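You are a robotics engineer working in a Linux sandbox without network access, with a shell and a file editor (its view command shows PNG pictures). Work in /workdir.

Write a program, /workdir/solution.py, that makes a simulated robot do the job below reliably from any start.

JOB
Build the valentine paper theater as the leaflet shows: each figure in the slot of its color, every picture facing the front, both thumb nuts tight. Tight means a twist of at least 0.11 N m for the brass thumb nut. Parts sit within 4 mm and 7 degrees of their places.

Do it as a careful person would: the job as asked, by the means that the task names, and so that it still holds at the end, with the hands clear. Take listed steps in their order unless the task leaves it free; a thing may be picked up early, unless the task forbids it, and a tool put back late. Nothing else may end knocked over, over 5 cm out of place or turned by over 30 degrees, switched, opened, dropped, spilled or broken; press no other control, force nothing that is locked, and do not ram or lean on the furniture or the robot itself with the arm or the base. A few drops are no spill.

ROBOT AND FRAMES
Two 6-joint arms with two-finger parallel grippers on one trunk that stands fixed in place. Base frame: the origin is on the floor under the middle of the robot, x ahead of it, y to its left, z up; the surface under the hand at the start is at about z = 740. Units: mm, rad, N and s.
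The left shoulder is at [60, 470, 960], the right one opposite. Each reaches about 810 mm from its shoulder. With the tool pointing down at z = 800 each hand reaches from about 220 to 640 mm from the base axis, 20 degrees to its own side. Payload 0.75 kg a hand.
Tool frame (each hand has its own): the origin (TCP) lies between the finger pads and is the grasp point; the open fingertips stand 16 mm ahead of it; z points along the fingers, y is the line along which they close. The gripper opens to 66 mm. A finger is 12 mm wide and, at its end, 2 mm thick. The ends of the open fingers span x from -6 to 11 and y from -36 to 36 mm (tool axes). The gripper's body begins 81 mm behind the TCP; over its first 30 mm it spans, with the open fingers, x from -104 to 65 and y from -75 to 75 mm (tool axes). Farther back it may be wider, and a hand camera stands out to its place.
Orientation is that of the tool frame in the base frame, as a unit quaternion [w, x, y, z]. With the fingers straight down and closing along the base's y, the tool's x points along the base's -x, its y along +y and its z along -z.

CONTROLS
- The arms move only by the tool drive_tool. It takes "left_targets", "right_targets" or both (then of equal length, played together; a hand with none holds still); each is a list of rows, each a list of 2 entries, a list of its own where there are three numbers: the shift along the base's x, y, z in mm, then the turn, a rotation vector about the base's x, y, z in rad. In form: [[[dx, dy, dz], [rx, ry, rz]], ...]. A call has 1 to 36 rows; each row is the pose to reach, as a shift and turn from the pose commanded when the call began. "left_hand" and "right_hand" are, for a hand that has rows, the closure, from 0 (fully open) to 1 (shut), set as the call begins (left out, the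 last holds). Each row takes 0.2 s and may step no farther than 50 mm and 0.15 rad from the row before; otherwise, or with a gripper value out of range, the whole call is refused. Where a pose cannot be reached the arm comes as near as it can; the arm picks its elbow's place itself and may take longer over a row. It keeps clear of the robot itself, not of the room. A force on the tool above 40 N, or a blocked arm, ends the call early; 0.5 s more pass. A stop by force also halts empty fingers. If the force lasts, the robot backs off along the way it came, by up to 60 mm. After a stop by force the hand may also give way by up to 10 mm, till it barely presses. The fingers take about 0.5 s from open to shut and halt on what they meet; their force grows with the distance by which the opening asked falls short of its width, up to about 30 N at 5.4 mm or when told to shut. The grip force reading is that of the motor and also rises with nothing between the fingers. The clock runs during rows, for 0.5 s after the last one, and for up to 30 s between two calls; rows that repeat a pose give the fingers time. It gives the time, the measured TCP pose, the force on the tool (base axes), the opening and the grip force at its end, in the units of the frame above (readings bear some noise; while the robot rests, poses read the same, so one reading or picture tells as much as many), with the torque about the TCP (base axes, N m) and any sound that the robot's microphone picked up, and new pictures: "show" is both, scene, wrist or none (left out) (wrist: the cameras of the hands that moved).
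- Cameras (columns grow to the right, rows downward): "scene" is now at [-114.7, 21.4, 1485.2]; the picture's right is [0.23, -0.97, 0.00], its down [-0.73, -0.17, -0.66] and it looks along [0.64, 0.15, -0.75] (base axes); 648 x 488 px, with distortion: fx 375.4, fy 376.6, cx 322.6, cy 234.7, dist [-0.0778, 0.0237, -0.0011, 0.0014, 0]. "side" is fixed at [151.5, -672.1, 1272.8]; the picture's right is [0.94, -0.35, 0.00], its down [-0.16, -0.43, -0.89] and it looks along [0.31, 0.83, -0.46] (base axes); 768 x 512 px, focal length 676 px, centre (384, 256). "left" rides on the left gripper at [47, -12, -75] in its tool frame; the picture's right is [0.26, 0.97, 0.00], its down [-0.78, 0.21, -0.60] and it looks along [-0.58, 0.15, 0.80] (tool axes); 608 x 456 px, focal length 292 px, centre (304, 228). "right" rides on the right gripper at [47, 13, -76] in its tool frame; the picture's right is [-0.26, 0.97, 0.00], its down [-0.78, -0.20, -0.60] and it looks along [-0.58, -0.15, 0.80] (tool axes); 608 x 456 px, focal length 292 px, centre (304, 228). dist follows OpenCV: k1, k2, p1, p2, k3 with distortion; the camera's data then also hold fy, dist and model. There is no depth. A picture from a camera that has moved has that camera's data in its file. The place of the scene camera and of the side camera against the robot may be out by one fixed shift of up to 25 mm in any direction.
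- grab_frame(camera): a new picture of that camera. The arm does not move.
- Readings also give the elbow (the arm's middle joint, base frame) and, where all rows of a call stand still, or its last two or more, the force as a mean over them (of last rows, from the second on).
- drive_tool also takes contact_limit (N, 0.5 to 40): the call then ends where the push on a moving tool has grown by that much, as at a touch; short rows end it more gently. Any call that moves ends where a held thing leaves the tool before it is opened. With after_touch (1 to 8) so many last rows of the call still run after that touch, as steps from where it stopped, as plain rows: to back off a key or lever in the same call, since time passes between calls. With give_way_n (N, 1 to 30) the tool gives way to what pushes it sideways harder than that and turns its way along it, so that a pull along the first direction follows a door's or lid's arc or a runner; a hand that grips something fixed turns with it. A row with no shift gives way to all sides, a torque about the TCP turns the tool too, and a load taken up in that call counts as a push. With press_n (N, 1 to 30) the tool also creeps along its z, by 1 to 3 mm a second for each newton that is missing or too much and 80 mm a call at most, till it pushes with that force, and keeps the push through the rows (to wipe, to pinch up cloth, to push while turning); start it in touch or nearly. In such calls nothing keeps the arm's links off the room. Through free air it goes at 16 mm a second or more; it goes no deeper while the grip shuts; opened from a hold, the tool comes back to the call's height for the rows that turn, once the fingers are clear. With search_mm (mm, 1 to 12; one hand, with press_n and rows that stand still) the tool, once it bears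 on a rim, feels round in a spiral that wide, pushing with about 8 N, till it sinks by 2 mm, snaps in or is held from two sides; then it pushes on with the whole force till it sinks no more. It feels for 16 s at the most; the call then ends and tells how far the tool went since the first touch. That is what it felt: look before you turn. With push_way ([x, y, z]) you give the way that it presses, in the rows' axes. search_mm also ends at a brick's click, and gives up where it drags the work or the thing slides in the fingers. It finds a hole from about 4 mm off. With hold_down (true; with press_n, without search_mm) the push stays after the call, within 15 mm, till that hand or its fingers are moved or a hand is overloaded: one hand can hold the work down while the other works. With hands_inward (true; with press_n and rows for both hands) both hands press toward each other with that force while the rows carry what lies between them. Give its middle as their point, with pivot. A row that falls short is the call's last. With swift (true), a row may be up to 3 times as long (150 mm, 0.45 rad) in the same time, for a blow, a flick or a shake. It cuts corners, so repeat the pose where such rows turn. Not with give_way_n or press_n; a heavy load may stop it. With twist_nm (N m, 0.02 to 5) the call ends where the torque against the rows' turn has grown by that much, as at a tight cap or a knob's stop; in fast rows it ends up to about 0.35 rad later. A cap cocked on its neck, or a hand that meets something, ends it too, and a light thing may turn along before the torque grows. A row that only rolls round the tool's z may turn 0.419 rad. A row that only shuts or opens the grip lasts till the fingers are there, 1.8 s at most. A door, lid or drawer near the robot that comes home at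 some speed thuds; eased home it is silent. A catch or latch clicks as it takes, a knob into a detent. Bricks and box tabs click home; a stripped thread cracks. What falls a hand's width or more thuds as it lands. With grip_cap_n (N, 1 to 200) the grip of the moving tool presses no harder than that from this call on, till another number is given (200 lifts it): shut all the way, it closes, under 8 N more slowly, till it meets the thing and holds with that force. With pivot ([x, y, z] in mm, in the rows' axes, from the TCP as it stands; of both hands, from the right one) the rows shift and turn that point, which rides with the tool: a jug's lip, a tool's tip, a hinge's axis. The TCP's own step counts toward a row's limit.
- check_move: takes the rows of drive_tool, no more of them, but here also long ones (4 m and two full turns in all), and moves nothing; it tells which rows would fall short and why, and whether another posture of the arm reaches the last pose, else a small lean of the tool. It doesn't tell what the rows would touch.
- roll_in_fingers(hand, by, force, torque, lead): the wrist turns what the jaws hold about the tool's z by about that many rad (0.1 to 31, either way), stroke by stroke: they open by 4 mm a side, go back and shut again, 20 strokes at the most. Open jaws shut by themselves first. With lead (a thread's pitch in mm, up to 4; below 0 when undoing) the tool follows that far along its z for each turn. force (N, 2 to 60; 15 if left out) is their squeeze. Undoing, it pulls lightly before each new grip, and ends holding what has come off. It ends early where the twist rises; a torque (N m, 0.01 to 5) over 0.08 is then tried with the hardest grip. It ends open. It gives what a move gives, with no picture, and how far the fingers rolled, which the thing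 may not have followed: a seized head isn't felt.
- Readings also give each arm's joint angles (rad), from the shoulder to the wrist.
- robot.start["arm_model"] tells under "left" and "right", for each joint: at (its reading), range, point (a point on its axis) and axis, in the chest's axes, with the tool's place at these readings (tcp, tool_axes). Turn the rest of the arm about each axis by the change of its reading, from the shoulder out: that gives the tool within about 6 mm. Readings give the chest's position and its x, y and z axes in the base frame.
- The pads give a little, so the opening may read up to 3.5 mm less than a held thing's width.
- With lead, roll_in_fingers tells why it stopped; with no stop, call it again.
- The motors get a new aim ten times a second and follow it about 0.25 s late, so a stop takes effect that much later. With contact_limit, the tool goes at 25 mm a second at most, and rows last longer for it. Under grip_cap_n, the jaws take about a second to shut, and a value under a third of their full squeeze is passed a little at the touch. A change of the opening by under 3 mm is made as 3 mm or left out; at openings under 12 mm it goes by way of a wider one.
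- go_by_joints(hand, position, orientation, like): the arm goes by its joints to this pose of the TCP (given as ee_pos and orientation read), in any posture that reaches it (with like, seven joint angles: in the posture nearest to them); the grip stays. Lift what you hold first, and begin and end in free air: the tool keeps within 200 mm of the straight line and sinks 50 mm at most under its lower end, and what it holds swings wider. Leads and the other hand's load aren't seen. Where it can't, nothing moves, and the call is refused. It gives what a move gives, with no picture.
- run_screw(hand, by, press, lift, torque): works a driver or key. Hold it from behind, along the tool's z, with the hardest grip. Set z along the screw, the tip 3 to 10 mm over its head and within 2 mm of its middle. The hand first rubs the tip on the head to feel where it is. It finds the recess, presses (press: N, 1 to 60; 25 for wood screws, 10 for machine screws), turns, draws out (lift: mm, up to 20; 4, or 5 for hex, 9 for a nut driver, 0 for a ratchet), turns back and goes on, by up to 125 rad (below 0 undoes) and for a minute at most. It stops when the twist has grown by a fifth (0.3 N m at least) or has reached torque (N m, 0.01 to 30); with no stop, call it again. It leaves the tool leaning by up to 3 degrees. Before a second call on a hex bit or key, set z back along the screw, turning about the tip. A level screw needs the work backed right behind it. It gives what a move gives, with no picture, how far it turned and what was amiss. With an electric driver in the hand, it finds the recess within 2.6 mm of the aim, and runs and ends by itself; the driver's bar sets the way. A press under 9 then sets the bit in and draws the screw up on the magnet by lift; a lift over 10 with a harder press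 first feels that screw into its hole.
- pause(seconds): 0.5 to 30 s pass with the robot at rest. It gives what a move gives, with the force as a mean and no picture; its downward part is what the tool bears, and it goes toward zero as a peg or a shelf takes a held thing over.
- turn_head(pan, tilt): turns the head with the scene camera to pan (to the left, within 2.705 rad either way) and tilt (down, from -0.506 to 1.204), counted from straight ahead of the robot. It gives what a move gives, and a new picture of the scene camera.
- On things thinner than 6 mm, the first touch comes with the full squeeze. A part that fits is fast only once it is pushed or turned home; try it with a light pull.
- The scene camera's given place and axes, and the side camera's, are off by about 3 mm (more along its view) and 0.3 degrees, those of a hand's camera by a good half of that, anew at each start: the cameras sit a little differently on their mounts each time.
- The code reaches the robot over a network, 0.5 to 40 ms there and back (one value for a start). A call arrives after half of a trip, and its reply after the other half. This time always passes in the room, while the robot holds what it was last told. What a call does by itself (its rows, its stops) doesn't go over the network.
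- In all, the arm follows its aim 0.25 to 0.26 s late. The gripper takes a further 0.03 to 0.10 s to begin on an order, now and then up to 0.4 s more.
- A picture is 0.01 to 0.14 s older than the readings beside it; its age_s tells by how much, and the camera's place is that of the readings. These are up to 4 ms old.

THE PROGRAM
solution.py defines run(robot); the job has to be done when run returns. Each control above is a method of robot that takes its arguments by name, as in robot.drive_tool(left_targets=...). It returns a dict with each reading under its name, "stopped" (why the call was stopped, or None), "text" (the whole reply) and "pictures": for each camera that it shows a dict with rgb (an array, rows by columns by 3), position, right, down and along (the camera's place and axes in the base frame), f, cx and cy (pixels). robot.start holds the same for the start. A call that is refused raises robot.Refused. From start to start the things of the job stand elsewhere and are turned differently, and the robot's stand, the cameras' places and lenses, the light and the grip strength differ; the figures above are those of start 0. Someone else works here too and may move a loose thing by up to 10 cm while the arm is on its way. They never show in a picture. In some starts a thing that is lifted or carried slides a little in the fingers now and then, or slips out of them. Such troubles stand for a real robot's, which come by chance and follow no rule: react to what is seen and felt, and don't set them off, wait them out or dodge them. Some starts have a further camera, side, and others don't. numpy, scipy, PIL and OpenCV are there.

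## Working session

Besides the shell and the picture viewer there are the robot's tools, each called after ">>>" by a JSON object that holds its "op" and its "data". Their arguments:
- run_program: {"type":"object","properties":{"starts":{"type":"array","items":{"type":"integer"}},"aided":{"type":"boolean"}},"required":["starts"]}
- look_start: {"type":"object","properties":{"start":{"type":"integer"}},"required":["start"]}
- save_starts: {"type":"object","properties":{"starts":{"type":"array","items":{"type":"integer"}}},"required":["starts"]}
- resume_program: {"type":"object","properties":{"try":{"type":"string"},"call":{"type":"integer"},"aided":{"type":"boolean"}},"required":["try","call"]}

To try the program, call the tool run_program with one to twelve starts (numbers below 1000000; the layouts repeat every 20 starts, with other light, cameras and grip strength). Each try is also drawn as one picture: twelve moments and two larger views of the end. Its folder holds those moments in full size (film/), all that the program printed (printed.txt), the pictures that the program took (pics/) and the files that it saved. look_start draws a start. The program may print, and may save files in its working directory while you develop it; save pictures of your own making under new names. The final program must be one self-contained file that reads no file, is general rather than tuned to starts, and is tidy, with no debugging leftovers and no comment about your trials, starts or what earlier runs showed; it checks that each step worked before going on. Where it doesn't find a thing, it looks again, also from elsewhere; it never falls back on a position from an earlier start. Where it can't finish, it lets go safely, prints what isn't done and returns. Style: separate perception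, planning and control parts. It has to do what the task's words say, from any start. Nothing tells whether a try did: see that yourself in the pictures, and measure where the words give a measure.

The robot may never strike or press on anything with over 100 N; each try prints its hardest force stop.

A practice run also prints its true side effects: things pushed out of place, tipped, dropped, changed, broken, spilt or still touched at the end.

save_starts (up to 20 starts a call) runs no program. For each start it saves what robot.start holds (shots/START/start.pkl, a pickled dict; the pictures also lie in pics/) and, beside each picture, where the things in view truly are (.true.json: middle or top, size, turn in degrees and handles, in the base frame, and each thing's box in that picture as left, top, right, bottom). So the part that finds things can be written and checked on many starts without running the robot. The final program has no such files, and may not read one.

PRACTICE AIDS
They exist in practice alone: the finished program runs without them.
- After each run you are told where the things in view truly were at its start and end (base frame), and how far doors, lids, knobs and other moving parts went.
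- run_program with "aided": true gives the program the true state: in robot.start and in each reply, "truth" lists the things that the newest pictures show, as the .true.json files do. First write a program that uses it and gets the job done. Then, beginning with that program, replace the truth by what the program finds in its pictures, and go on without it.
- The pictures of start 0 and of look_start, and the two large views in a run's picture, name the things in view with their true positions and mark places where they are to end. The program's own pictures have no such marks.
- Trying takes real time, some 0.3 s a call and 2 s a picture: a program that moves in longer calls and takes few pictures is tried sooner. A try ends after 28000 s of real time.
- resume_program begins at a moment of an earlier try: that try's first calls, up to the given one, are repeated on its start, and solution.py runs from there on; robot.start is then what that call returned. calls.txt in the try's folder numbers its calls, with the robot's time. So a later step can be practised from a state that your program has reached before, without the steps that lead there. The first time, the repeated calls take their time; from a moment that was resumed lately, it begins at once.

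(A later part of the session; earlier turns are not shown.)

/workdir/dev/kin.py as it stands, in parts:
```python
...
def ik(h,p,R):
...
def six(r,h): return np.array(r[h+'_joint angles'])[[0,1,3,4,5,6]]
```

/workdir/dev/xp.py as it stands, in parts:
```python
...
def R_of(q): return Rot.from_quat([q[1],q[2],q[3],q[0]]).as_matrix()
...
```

View /workdir/tmp/a.png

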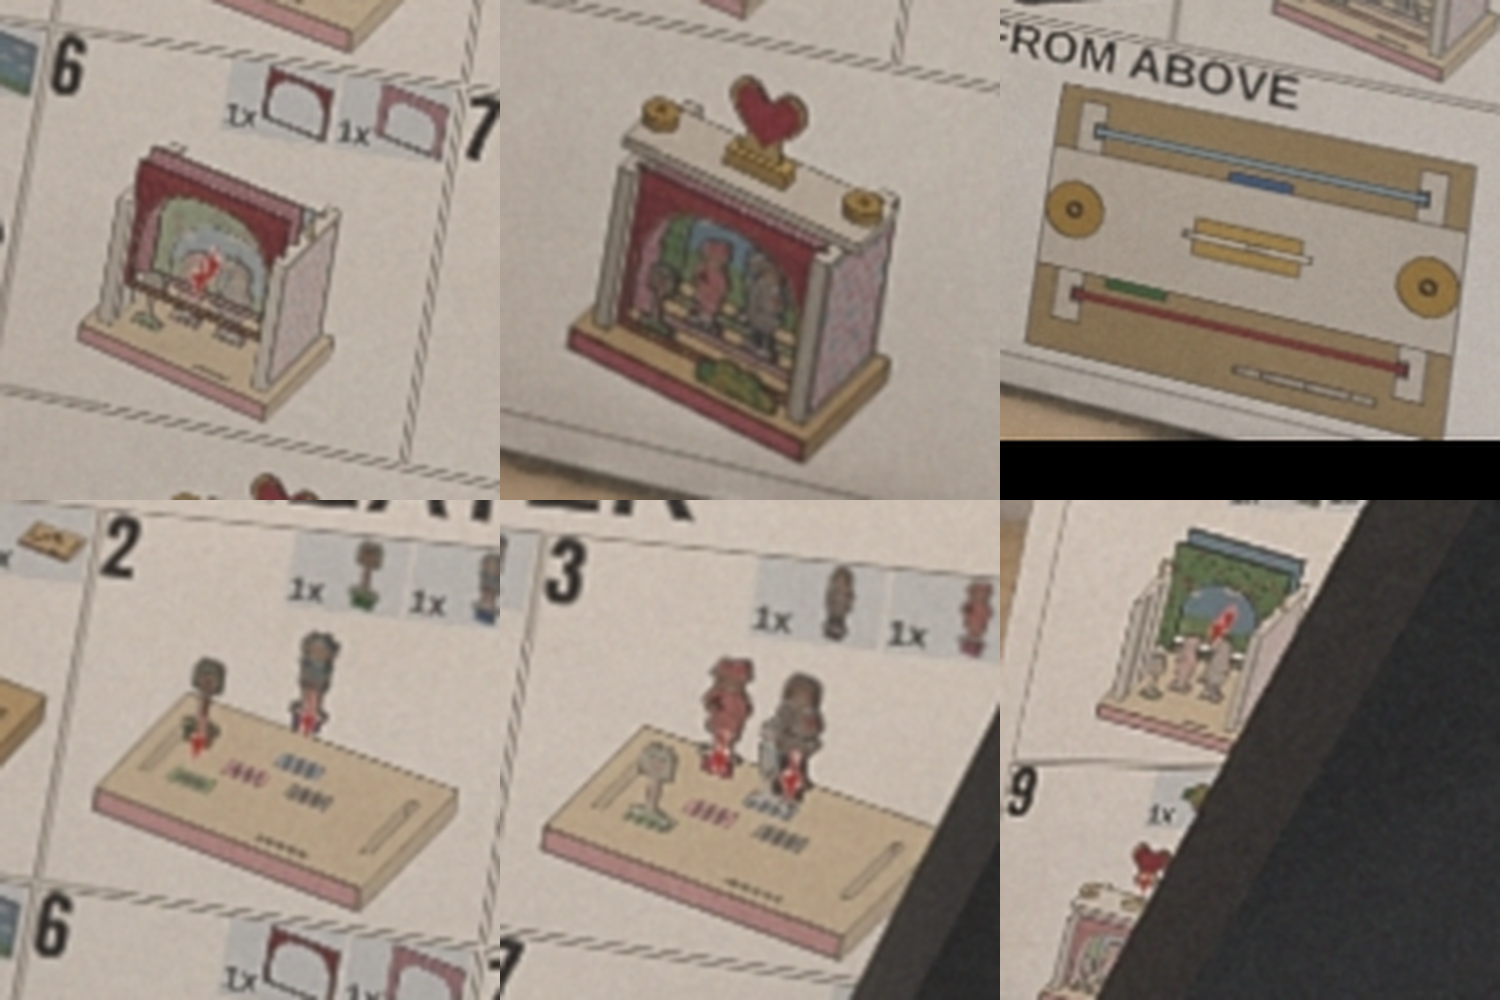

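>>> {"op": "run_program", "data": {"starts": [18,38]}}

```text
start 18: the program ran to its end; ended at 92 s after 47 calls; force stops 0; side effects: none; picture: runs/005_start18/film.png
truly, at the start (base frame, mm): grooved side wall middle [485.0, 121.0, 826.0], turned -90.0 degrees; grooved side wall middle [485.0, -175.0, 826.0], turned 90.0 degrees; blue sky flat middle [540.0, -299.0, 810.0], turned -90.0 degrees; green garden flat middle [442.0, 245.0, 810.0], turned -90.0 degrees; pink hearts flat middle [440.0, -299.0, 810.0], turned -90.0 degrees; red curtain flat middle [540.0, 245.0, 810.0], turned -90.0 degrees; bear figure middle [340.0, -337.0, 790.0], turned -90.0 degrees; puppy figure middle [340.0, 282.0, 792.0], turned -90.0 degrees; lamb figure middle [305.0, 208.0, 786.0], turned -90.0 degrees; mail box figure middle [305.0, -262.0, 781.0], turned -90.0 degrees; yellow flower bush middle [340.0, -182.0, 768.0], turned -90.0 degrees; theater roof middle [310.0, -27.0, 766.0], turned -90.0 degrees; heart crest middle [340.0, 128.0, 783.0], turned -90.0 degrees; brass thumb nut middle [297.0, 117.0, 754.0], turned -108.0 degrees; brass thumb nut middle [277.0, -194.0, 754.0], turned 28.0 degrees; blue project board middle [410.0, -27.0, 752.0], turned -90.0 degrees
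truly, at the end (base frame, mm): grooved side wall middle [485.0, 121.0, 826.0], turned -90.0 degrees; grooved side wall middle [485.0, -175.0, 826.0], turned 90.0 degrees; blue sky flat middle [540.0, -299.0, 810.0], turned -90.0 degrees; green garden flat middle [442.0, 245.0, 810.0], turned -90.0 degrees; pink hearts flat middle [440.0, -299.0, 810.0], turned -90.0 degrees; red curtain flat middle [540.0, 245.0, 810.0], turned -90.0 degrees; bear figure middle [340.0, -337.0, 790.0], turned -90.0 degrees; puppy figure middle [340.0, 282.0, 792.0], turned -90.0 degrees; lamb figure middle [305.0, 208.0, 786.0], turned -90.0 degrees; mail box figure middle [305.0, -262.0, 781.0], turned -90.0 degrees; yellow flower bush middle [340.0, -182.0, 768.0], turned -90.0 degrees; theater roof middle [310.0, -27.0, 766.0], turned -90.0 degrees; heart crest middle [340.0, 128.0, 783.0], turned -90.0 degrees; brass thumb nut middle [297.0, 117.0, 754.0], turned -108.0 degrees; brass thumb nut middle [277.0, -194.0, 754.0], turned 28.0 degrees; blue project board middle [410.0, -27.0, 752.0], turned -90.0 degrees
  0. ] F [-0.3, -0.8, -3.2] w 66.0 None 44.6 []
24 right [ 300 -300 1050] err [-2.2  0.4 -2. ] [-0.1  0.7  0. ] F [-0.6, -0.5, -3.5] w 66.0 None 46.7 []
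25 left [ 310.   73. 1000.] err [-0.6  1.8  1.3] [ 0.  -0.2 -0.2] F [-4.5, 7.6, -3.0] w 66.0 None 49.2 []
26 left [350.  83. 960.] err [-2.8 -0.6 -4.6] [0.5 0.4 0.4] F [4.6, -7.2, 1.3] w 66.0 None 50.8 []
27 left [290.  33. 880.] err [-1.1  5.1  1.2] [ 0.1 -0.2  0. ] F [-4.3, 6.5, 0.2] w 66.0 None 52.5 []
28 left [280.  -7. 830.] err [0.2 7.1 0.2] [ 0.2 -0.3  0.6] F [-3.1, 6.3, 1.2] w 66.0 None 54.0 []
29 left [380. -12. 830.] err [-4.   5.  -0.5] [0.2 0.1 0.4] F [-4.1, 7.2, 1.3] w 66.0 None 55.7 []
30 left [400. -12. 820.] err [-1.2  6.5 -0.1] [ 0.2  0.  -0.2] F [-4.1, 7.8, 1.6] w 66.0 None 57.0 []
31 left [370.   3. 960.] err [ -3.    1.3 -15.4] [ 1.3  0.8 -0.2] F [0.2, -0.8, -3.6] w 66.0 None 59.0 []
32 left [430.  33. 960.] err [-3.9  0.8 -1.2] [ 0.3  2.1 -0.6] F [-6.2, 4.6, -1.2] w 66.0 None 63.1 []
33 left [450. 123. 960.] err [-3.1  0.3  0.1] [-0.1  2.3 -0.4] F [-8.4, 5.8, -3.2] w 66.0 None 65.0 []
34 left [480. 148. 935.] err [-2.9  0.7  0.2] [-0.2  2.5  0.3] F [-9.9, 6.6, -2.9] w 66.0 None 66.3 []
35 left [480. 273. 930.] err [-0.7 -1.1 -4.7] [-0.3  3.1  0.3] F [8.9, -3.4, 0.6] w 66.0 None 68.2 []
36 left [330. 273. 930.] err [0.7 0.9 3.2] [-0.3  2.4 -0.2] F [5.8, -3.0, -0.5] w 66.0 None 70.2 []
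37 left [330. 173. 880.] err [-3.7  5.2  4.2] [-0.   2.3 -0.2] F [-3.8, 4.8, 1.2] w 66.0 None 71.9 []
38 left [310.  43. 860.] err [-1.7  6.5  1.3] [ 0.6  1.8 -0.5] F [-3.5, 5.7, 0.3] w 66.0 None 73.8 []
39 left [310. 173. 960.] err [-2.4  0.4 -2.4] [ 0.2  0.3 -0.5] F [1.4, -2.2, -2.1] w 66.0 None 77.9 []
40 left [430. 113. 940.] err [-3.5  1.2  0.6] [-0.2  0.1  0.3] F [-7.3, 6.7, -2.0] w 66.0 None 79.8 []
41 left [380. 243. 920.] err [-1.8 -0.9  0.4] [-0.2  0.6  0.3] F [4.9, -4.9, -0.9] w 66.0 None 81.8 []
42 left [260. 243. 870.] err [0.5 1.7 4.7] [-0.3  0.1  0.1] F [4.5, -3.6, -1.0] w 66.0 None 83.7 []
43 left [240. 263. 850.] err [0.4 2.2 5.6] [-0.  -0.  -0.5] F [2.9, -3.6, -0.6] w 66.0 None 85.4 []
44 left [240. 203. 850.] err [-1.6  5.9  6.1] [ 0.1 -0.2 -0.7] F [-1.6, 3.2, 0.2] w 66.0 None 86.7 []
45 left [260. 123. 830.] err [-0.9  6.8  3.4] [-0.1 -0.5 -0.5] F [-1.3, 5.7, 0.7] w 66.0 None 88.2 []
46 left [260. 123. 960.] err [-3.6  2.3 -4.7] [ 0.7  0.1 -0.3] F [-0.7, 0.4, -3.2] w 66.0 None 90.2 []
47 left [ 300  300 1050] err [ 0.7 -1.5  3.1] [-0.5  0.2  0. ] F [2.6, -1.9, -0.3] w 66.0 None 92.5 []

start 38: the program ran to its end; ended at 93 s after 47 calls; force stops 0; side effects: none; picture: runs/005_start38/film.png
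truly, at the start (base frame, mm): grooved side wall middle [485.0, 121.0, 826.0], turned -90.0 degrees; grooved side wall middle [485.0, -175.0, 826.0], turned 90.0 degrees; blue sky flat middle [540.0, -299.0, 810.0], turned -90.0 degrees; green garden flat middle [442.0, 245.0, 810.0], turned -90.0 degrees; pink hearts flat middle [440.0, -299.0, 810.0], turned -90.0 degrees; red curtain flat middle [540.0, 245.0, 810.0], turned -90.0 degrees; bear figure middle [340.0, -337.0, 790.0], turned -90.0 degrees; puppy figure middle [340.0, 282.0, 792.0], turned -90.0 degrees; lamb figure middle [305.0, 208.0, 786.0], turned -90.0 degrees; mail box figure middle [305.0, -262.0, 781.0], turned -90.0 degrees; yellow flower bush middle [340.0, -182.0, 768.0], turned -90.0 degrees; theater roof middle [310.0, -27.0, 766.0], turned -90.0 degrees; heart crest middle [340.0, 128.0, 783.0], turned -90.0 degrees; brass thumb nut middle [297.0, 117.0, 754.0], turned -108.0 degrees; brass thumb nut middle [277.0, -194.0, 754.0], turned 28.0 degrees; theater stage middle [451.0, -27.0, 756.0], turned -90.0 degrees
truly, at the end (base frame, mm): grooved side wall middle [485.0, 121.0, 826.0], turned -90.0 degrees; grooved side wall middle [485.0, -175.0, 826.0], turned 90.0 degrees; blue sky flat middle [540.0, -299.0, 810.0], turned -90.0 degrees; green garden flat middle [442.0, 245.0, 810.0], turned -90.0 degrees; pink hearts flat middle [440.0, -299.0, 810.0], turned -90.0 degrees; red curtain flat middle [540.0, 245.0, 810.0], turned -90.0 degrees; bear figure middle [340.0, -337.0, 790.0], turned -90.0 degrees; puppy figure middle [340.0, 282.0, 792.0], turned -90.0 degrees; lamb figure middle [305.0, 208.0, 786.0], turned -90.0 degrees; mail box figure middle [305.0, -262.0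, 781.0], turned -90.0 degrees; yellow flower bush middle [340.0, -182.0, 768.0], turned -90.0 degrees; theater roof middle [310.0, -27.0, 766.0], turned -90.0 degrees; heart crest middle [340.0, 128.0, 783.0], turned -90.0 degrees; brass thumb nut middle [297.0, 117.0, 754.0], turned -108.0 degrees; brass thumb nut middle [277.0, -194.0, 754.0], turned 28.0 degrees; blue project board middle [410.0, -27.0, 752.0], turned -90.0 degrees
  0.5  0.5] F [-1.8, -0.6, -4.1] w 66.1 None 45.1 []
24 right [ 300 -300 1050] err [-3.3 -0.7 -4. ] [-0.3  0.7  0.2] F [-0.8, 0.5, -3.7] w 66.1 None 47.2 []
25 left [ 310.   73. 1000.] err [-0.3  3.1  1.2] [ 0.2 -0.3 -0.2] F [-3.4, 6.8, -1.7] w 66.1 None 49.8 []
26 left [350.  83. 960.] err [-1.3 -1.4 -6.3] [0.6 0.6 0. ] F [5.2, -7.6, -0.2] w 66.1 None 51.3 []
27 left [290.  33. 880.] err [0.2 4.9 0. ] [ 0.2 -0.5 -0.1] F [-2.1, 5.2, 2.0] w 66.1 None 53.0 []
28 left [280.  -7. 830.] err [ 0.4  5.9 -0.3] [ 0.8 -0.4  0.5] F [-2.4, 7.4, 0.5] w 66.1 None 54.6 []
29 left [380. -12. 830.] err [-3.8  3.7 -1.2] [0.6 0.3 0.5] F [-5.5, 7.4, 1.8] w 66.1 None 56.3 []
30 left [400. -12. 820.] err [-1.3  4.2 -0.9] [ 0.6  0.  -0.5] F [-5.0, 8.5, 1.6] w 66.1 None 57.7 []
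31 left [370.   3. 960.] err [ -1.1   0.8 -15.9] [1.8 0.7 0.1] F [0.2, 0.1, -3.4] w 66.1 None 59.6 []
32 left [430.  33. 960.] err [-2.2  0.3 -2.9] [ 0.4  2.  -0.3] F [-5.9, 4.4, -0.2] w 66.1 None 63.7 []
33 left [450. 123. 960.] err [-3.5 -1.5 -1.6] [-0.2  2.1 -0.5] F [-8.1, 6.4, -2.2] w 66.1 None 65.7 []
34 left [480. 148. 935.] err [-3.6  0.1 -0.2] [-0.1  2.   0.3] F [-9.5, 6.5, -2.0] w 66.1 None 67.0 []
35 left [480. 273. 930.] err [ 0.4 -2.9 -5.7] [-0.2  2.6  0.2] F [8.3, -4.2, -0.8] w 66.1 None 68.9 []
36 left [330. 273. 930.] err [ 1.8 -0.5  0.5] [-0.   1.9 -0.3] F [5.8, -3.0, 0.1] w 66.1 None 70.9 []
37 left [330. 173. 880.] err [-0.3  3.1  1.7] [ 0.2  1.7 -0.3] F [-4.1, 4.5, 0.4] w 66.1 None 72.6 []
38 left [310.  43. 860.] err [-1.2  3.8 -0.3] [ 0.4  1.4 -0.2] F [-3.9, 6.5, 1.8] w 66.1 None 74.5 []
39 left [310. 173. 960.] err [-2.4 -0.6 -3.7] [ 0.7  0.5 -0.8] F [1.0, -1.8, -2.5] w 66.1 None 78.7 []
40 left [430. 113. 940.] err [-2.8 -0.2 -2.1] [ 0.1  0.  -0.2] F [-7.8, 6.9, -2.3] w 66.1 None 80.6 []
41 left [380. 243. 920.] err [ 1.1 -1.6 -1.9] [ 0.1  0.3 -0.1] F [4.9, -4.0, -0.7] w 66.1 None 82.5 []
42 left [260. 243. 870.] err [1.8 1.7 2.8] [ 0.  -0.1 -0.1] F [4.7, -3.3, -1.1] w 66.1 None 84.5 []
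43 left [240. 263. 850.] err [1.4 0.4 5.2] [ 0.  -0.5 -0.1] F [2.6, -3.9, -2.1] w 66.1 None 86.2 []
44 left [240. 203. 850.] err [-1.6  4.7  3.1] [ 0.3 -0.6 -0.4] F [-1.5, 4.8, 0.3] w 66.1 None 87.5 []
45 left [260. 123. 830.] err [-0.4  6.3  3.1] [ 0.1 -0.7  0.2] F [-1.7, 5.1, 1.0] w 66.1 None 89.1 []
46 left [260. 123. 960.] err [-0.8  2.6 -5.8] [1.  0.1 0.1] F [0.2, -0.6, -3.5] w 66.1 None 91.0 []
47 left [ 300  300 1050] err [ 1.5 -2.5  1.6] [-0.2  0.1  0.2] F [2.0, -2.6, 0.3] w 66.1 None 93.3 []
```

```bash
cd /workdir; cat > dev/sheet.py <<'EOF'
import pickle,numpy as np,cv2
def sheet(ims,cols=3,path='/workdir/tmp/a.png',scale=1.0,labels=None):
    out=[]
    for i,im in enumerate(ims):
        im=np.ascontiguousarray(im)
        if scale!=1: im=cv2.resize(im,None,fx=scale,fy=scale,interpolation=cv2.INTER_AREA if scale<1 else cv2.INTER_CUBIC)
        else: im=im.copy()
        if labels is not None: cv2.putText(im,str(labels[i]),(3,16),0,0.55,(255,255,0),2)
        out.append(im)
    h=max(i.shape[0] for i in out); w=max(i.shape[1] for i in out)
    rows=(len(out)+cols-1)//cols
    W=np.zeros((rows*h,cols*w,3),np.uint8)
    for i,im in enumerate(out): W[(i//cols)*h:(i//cols)*h+im.shape[0],(i%cols)*w:(i%cols)*w+im.shape[1]]=im
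    cv2.imwrite(path,W[...,::-1])
EOF
python3 -c "
import sys; sys.path.insert(0,'dev')
from sheet import *
L=pickle.load(open('runs/005_start38/log.pkl','rb'))
ims=[];lab=[]
for i,r in enumerate(L[1:24],1):
    if 'right' in r.get('pictures',{}): ims.append(r['pictures']['right']['rgb'][::-1,::-1]); lab.append(i)
sheet(ims,4,scale=0.75,labels=lab)
"
```

```text
(no output)
```

View /workdir/tmp/a.png

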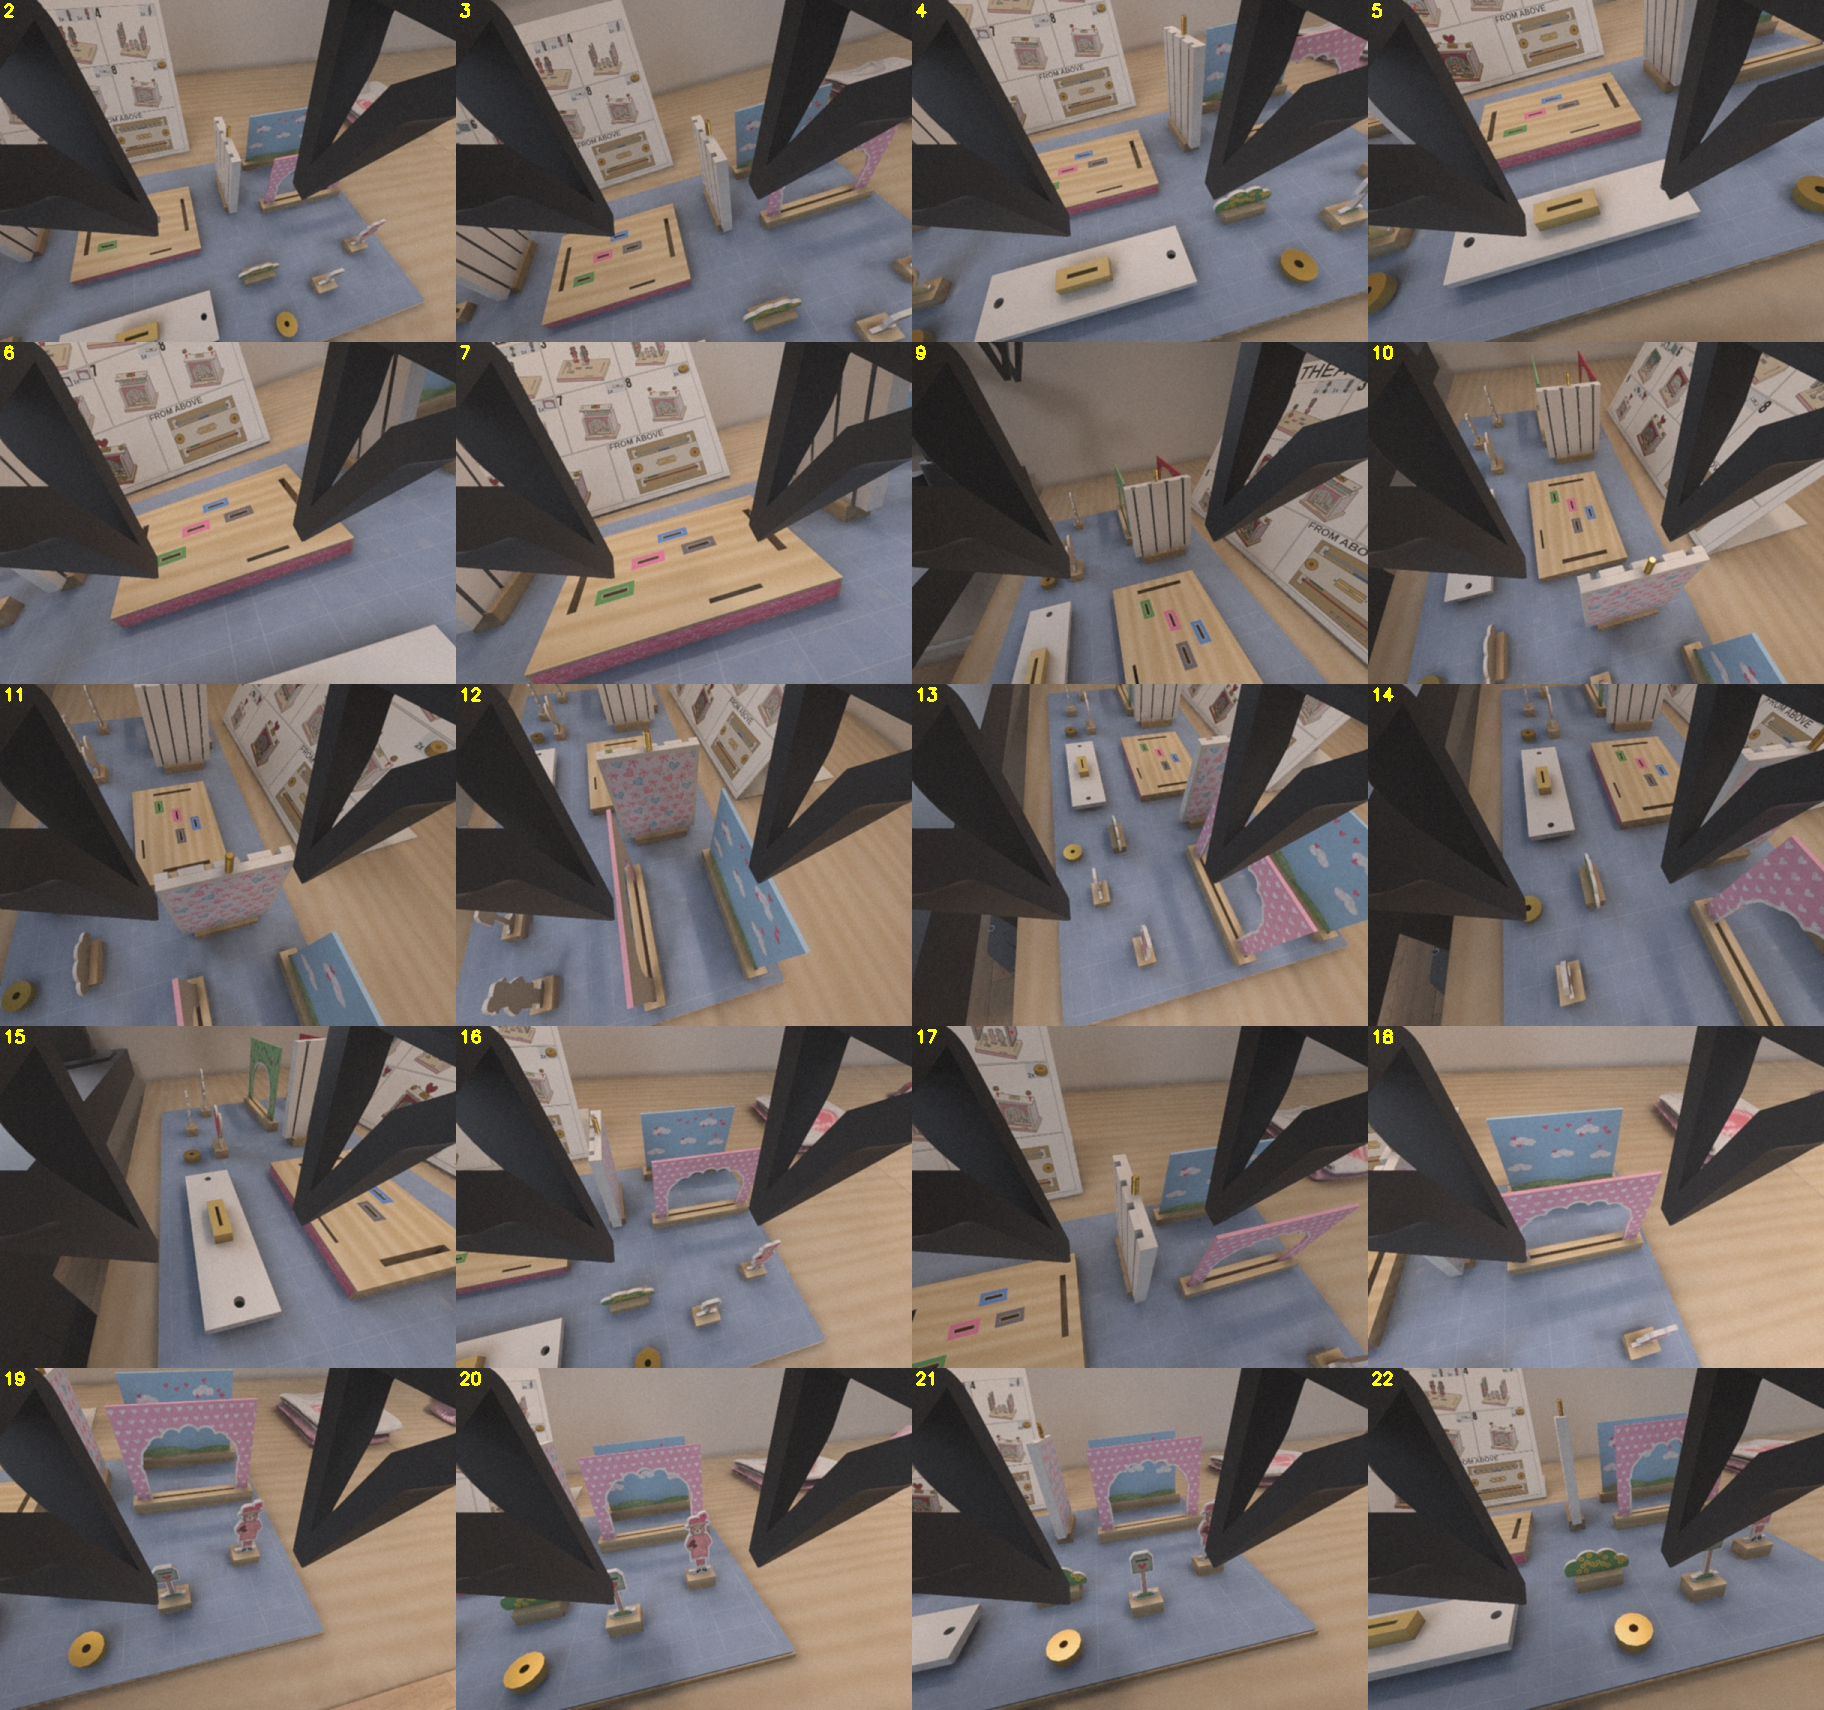

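```bash
cd /workdir
cat > tmp/t.py <<'EOF'
import sys; sys.path.insert(0,'dev')
from xp import *; from kin import *; import cv2
for s in range(12):
    d=pickle.load(open(f'shots/{s}/start.pkl','rb')); out=[]
    for h in ('right','left'):
        c=d['pictures'][h]; Rt=R_of(d[h+'_orientation']); im=c['rgb'].astype(float).max(2)
        im=cv2.GaussianBlur(im,(0,0),0.7)
        def cross(v):
            g=np.abs(np.gradient(v)); i=np.argmax(g[1:-1])+1; return i+0.5*(g[i-1]-g[i+1])/(g[i-1]-2*g[i]+g[i+1])
        if h=='right': m=[cross(im[148:158,390:412].mean(0))+390,cross(im[130:155,420:424].mean(1))+130,cross(im[225:228,205:230].mean(0))+205]
        else: m=[cross(im[140:150,195:220].mean(0))+195,cross(im[120:145,185:189].mean(1))+120,cross(im[225:228,385:415].mean(0))+385]
        out+=[Rt.T@(c['position']-d[h+'_ee_pos']),np.array(m)]
    print(s,*out)
for run in ('005_start38',):
  L=pickle.load(open(f'runs/{run}/log.pkl','rb')); last={}
  for r in L[1:]:
    h,p,R=r['cmd']; qc,d=ik(h,p,R); q=six(r,h)
    if h in last and h=='right': print(h,np.round((qc-last[h])*1000).astype(int),np.round((q-qc)*1000).astype(int),round(d))
    last[h]=qc
EOF
python3 tmp/t.py
```

```text
0 [ 47.81  12.75 -74.16] [398.93 132.83 212.82] [ 46.99 -12.18 -75.71] [209.16 126.93 389.86]
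1 [ 47.96  12.84 -74.38] [402.87 132.36 216.32] [ 46.89 -12.08 -75.46] [211.62 137.07 391.71]
2 [ 47.43  12.99 -74.21] [395.9  138.68 217.55] [ 47.09 -12.28 -75.66] [213.31 134.48 395.17]
3 [ 47.73  13.   -73.81] [399.74 139.89 218.83] [ 46.94 -12.31 -75.92] [207.73 136.21 387.75]
4 [ 47.42  11.74 -74.26] [392.76 144.88 215.95] [ 47.29 -12.33 -75.73] [206.97 132.89 398.97]
5 [ 46.84  11.8  -74.06] [394.58 145.65 218.12] [ 47.29 -12.28 -75.71] [207.41 130.64 392.91]
6 [ 47.62  11.94 -74.66] [397.62 131.61 211.02] [ 47.21 -12.17 -75.85] [206.57 139.8  386.95]
7 [ 47.12  11.5  -74.23] [408.72 135.16 221.4 ] [ 47.4  -12.12 -76.08] [206.31 129.24 391.36]
8 [ 46.56  13.54 -74.19] [397.95 131.08 212.6 ] [ 47.11 -12.67 -75.76] [204.2  135.83 384.21]
9 [ 46.34  12.43 -74.23] [397.07 138.86 214.28] [ 47.06 -12.48 -75.76] [210.56 136.7  392.91]
10 [ 46.46  12.24 -74.19] [403.56 133.31 218.92] [ 47.21 -12.67 -75.56] [212.55 135.42 391.34]
11 [ 47.33  13.29 -74.12] [399.94 144.22 221.03] [ 46.96 -12.48 -75.76] [207.39 139.89 391.84]
right [ -78  -77  267  -24 -452  -67] [ 6  4 10  1 -2  0] 435
right [ 187  171   27  -35 -105  210] [  4 -21  25  -7  -7   3] 429
right [ 31 168 -86  93 -86 -24] [ -2 -21  36 -11  -8  13] 447
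right [-131   84 -117 -125 -138  -47] [  1 -18  40  -2 -15   2] 470
right [  43   58  -43 -326   14  267] [ -6 -16  40  -8 -17   6] 478
right [ -44 -289  -44  351  303 -303] [  7  12  31  -5 -17   7] 487
right [ -295    70   -59   549    51 -2087] [ -5   5   5  19  28 -10] 497
right [ -38   21 -123 -409  334  142] [ -6   8  -3  20  27 -17] 517
right [-47  92 -69 -73  28 -34] [-4  9 -6 23 32 -9] 528
right [-240 -183  314    0 -131 -240] [ -5  26 -20  21  38  -8] 475
right [ 159 -422  573    0 -151  159] [-19  13 -21  21  39 -30] 349
right [ 246  255 -137    0 -119  246] [-17 -10   6  24  33 -31] 382
right [ 177  170 -154  228 -210   30] [-13  -6   9  25  29 -30] 418
right [-138 -330   71 -228  455 1579] [ 4 -3 20  5 -2 -5] 402
right [ -85  434 -557    0  122  -85] [ 7 -7 15  7 -4  3] 511
right [-191 -337  576    0 -239 -191] [ 1  0  4  9  1 -4] 397
right [ 218 -196  446    0 -250  218] [ -8 -15   5   7   9 -11] 286
right [ 227 -134  295 -544 -304  670] [ -3 -25   3  15  16 -25] 205
right [ 148  157 -171    0   63  134] [  1 -27  24  -2   6  -6] 253
right [  61  267 -277    6   29   49] [ -1 -25  24  -5   6  -7] 326
right [-177 -172 -336  538  584 -594] [ 9 -2 17 -3  4  4] 407
right [-356 -253  -26    0  278 -356] [ 4 -1 14  3  1 -2] 413
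```

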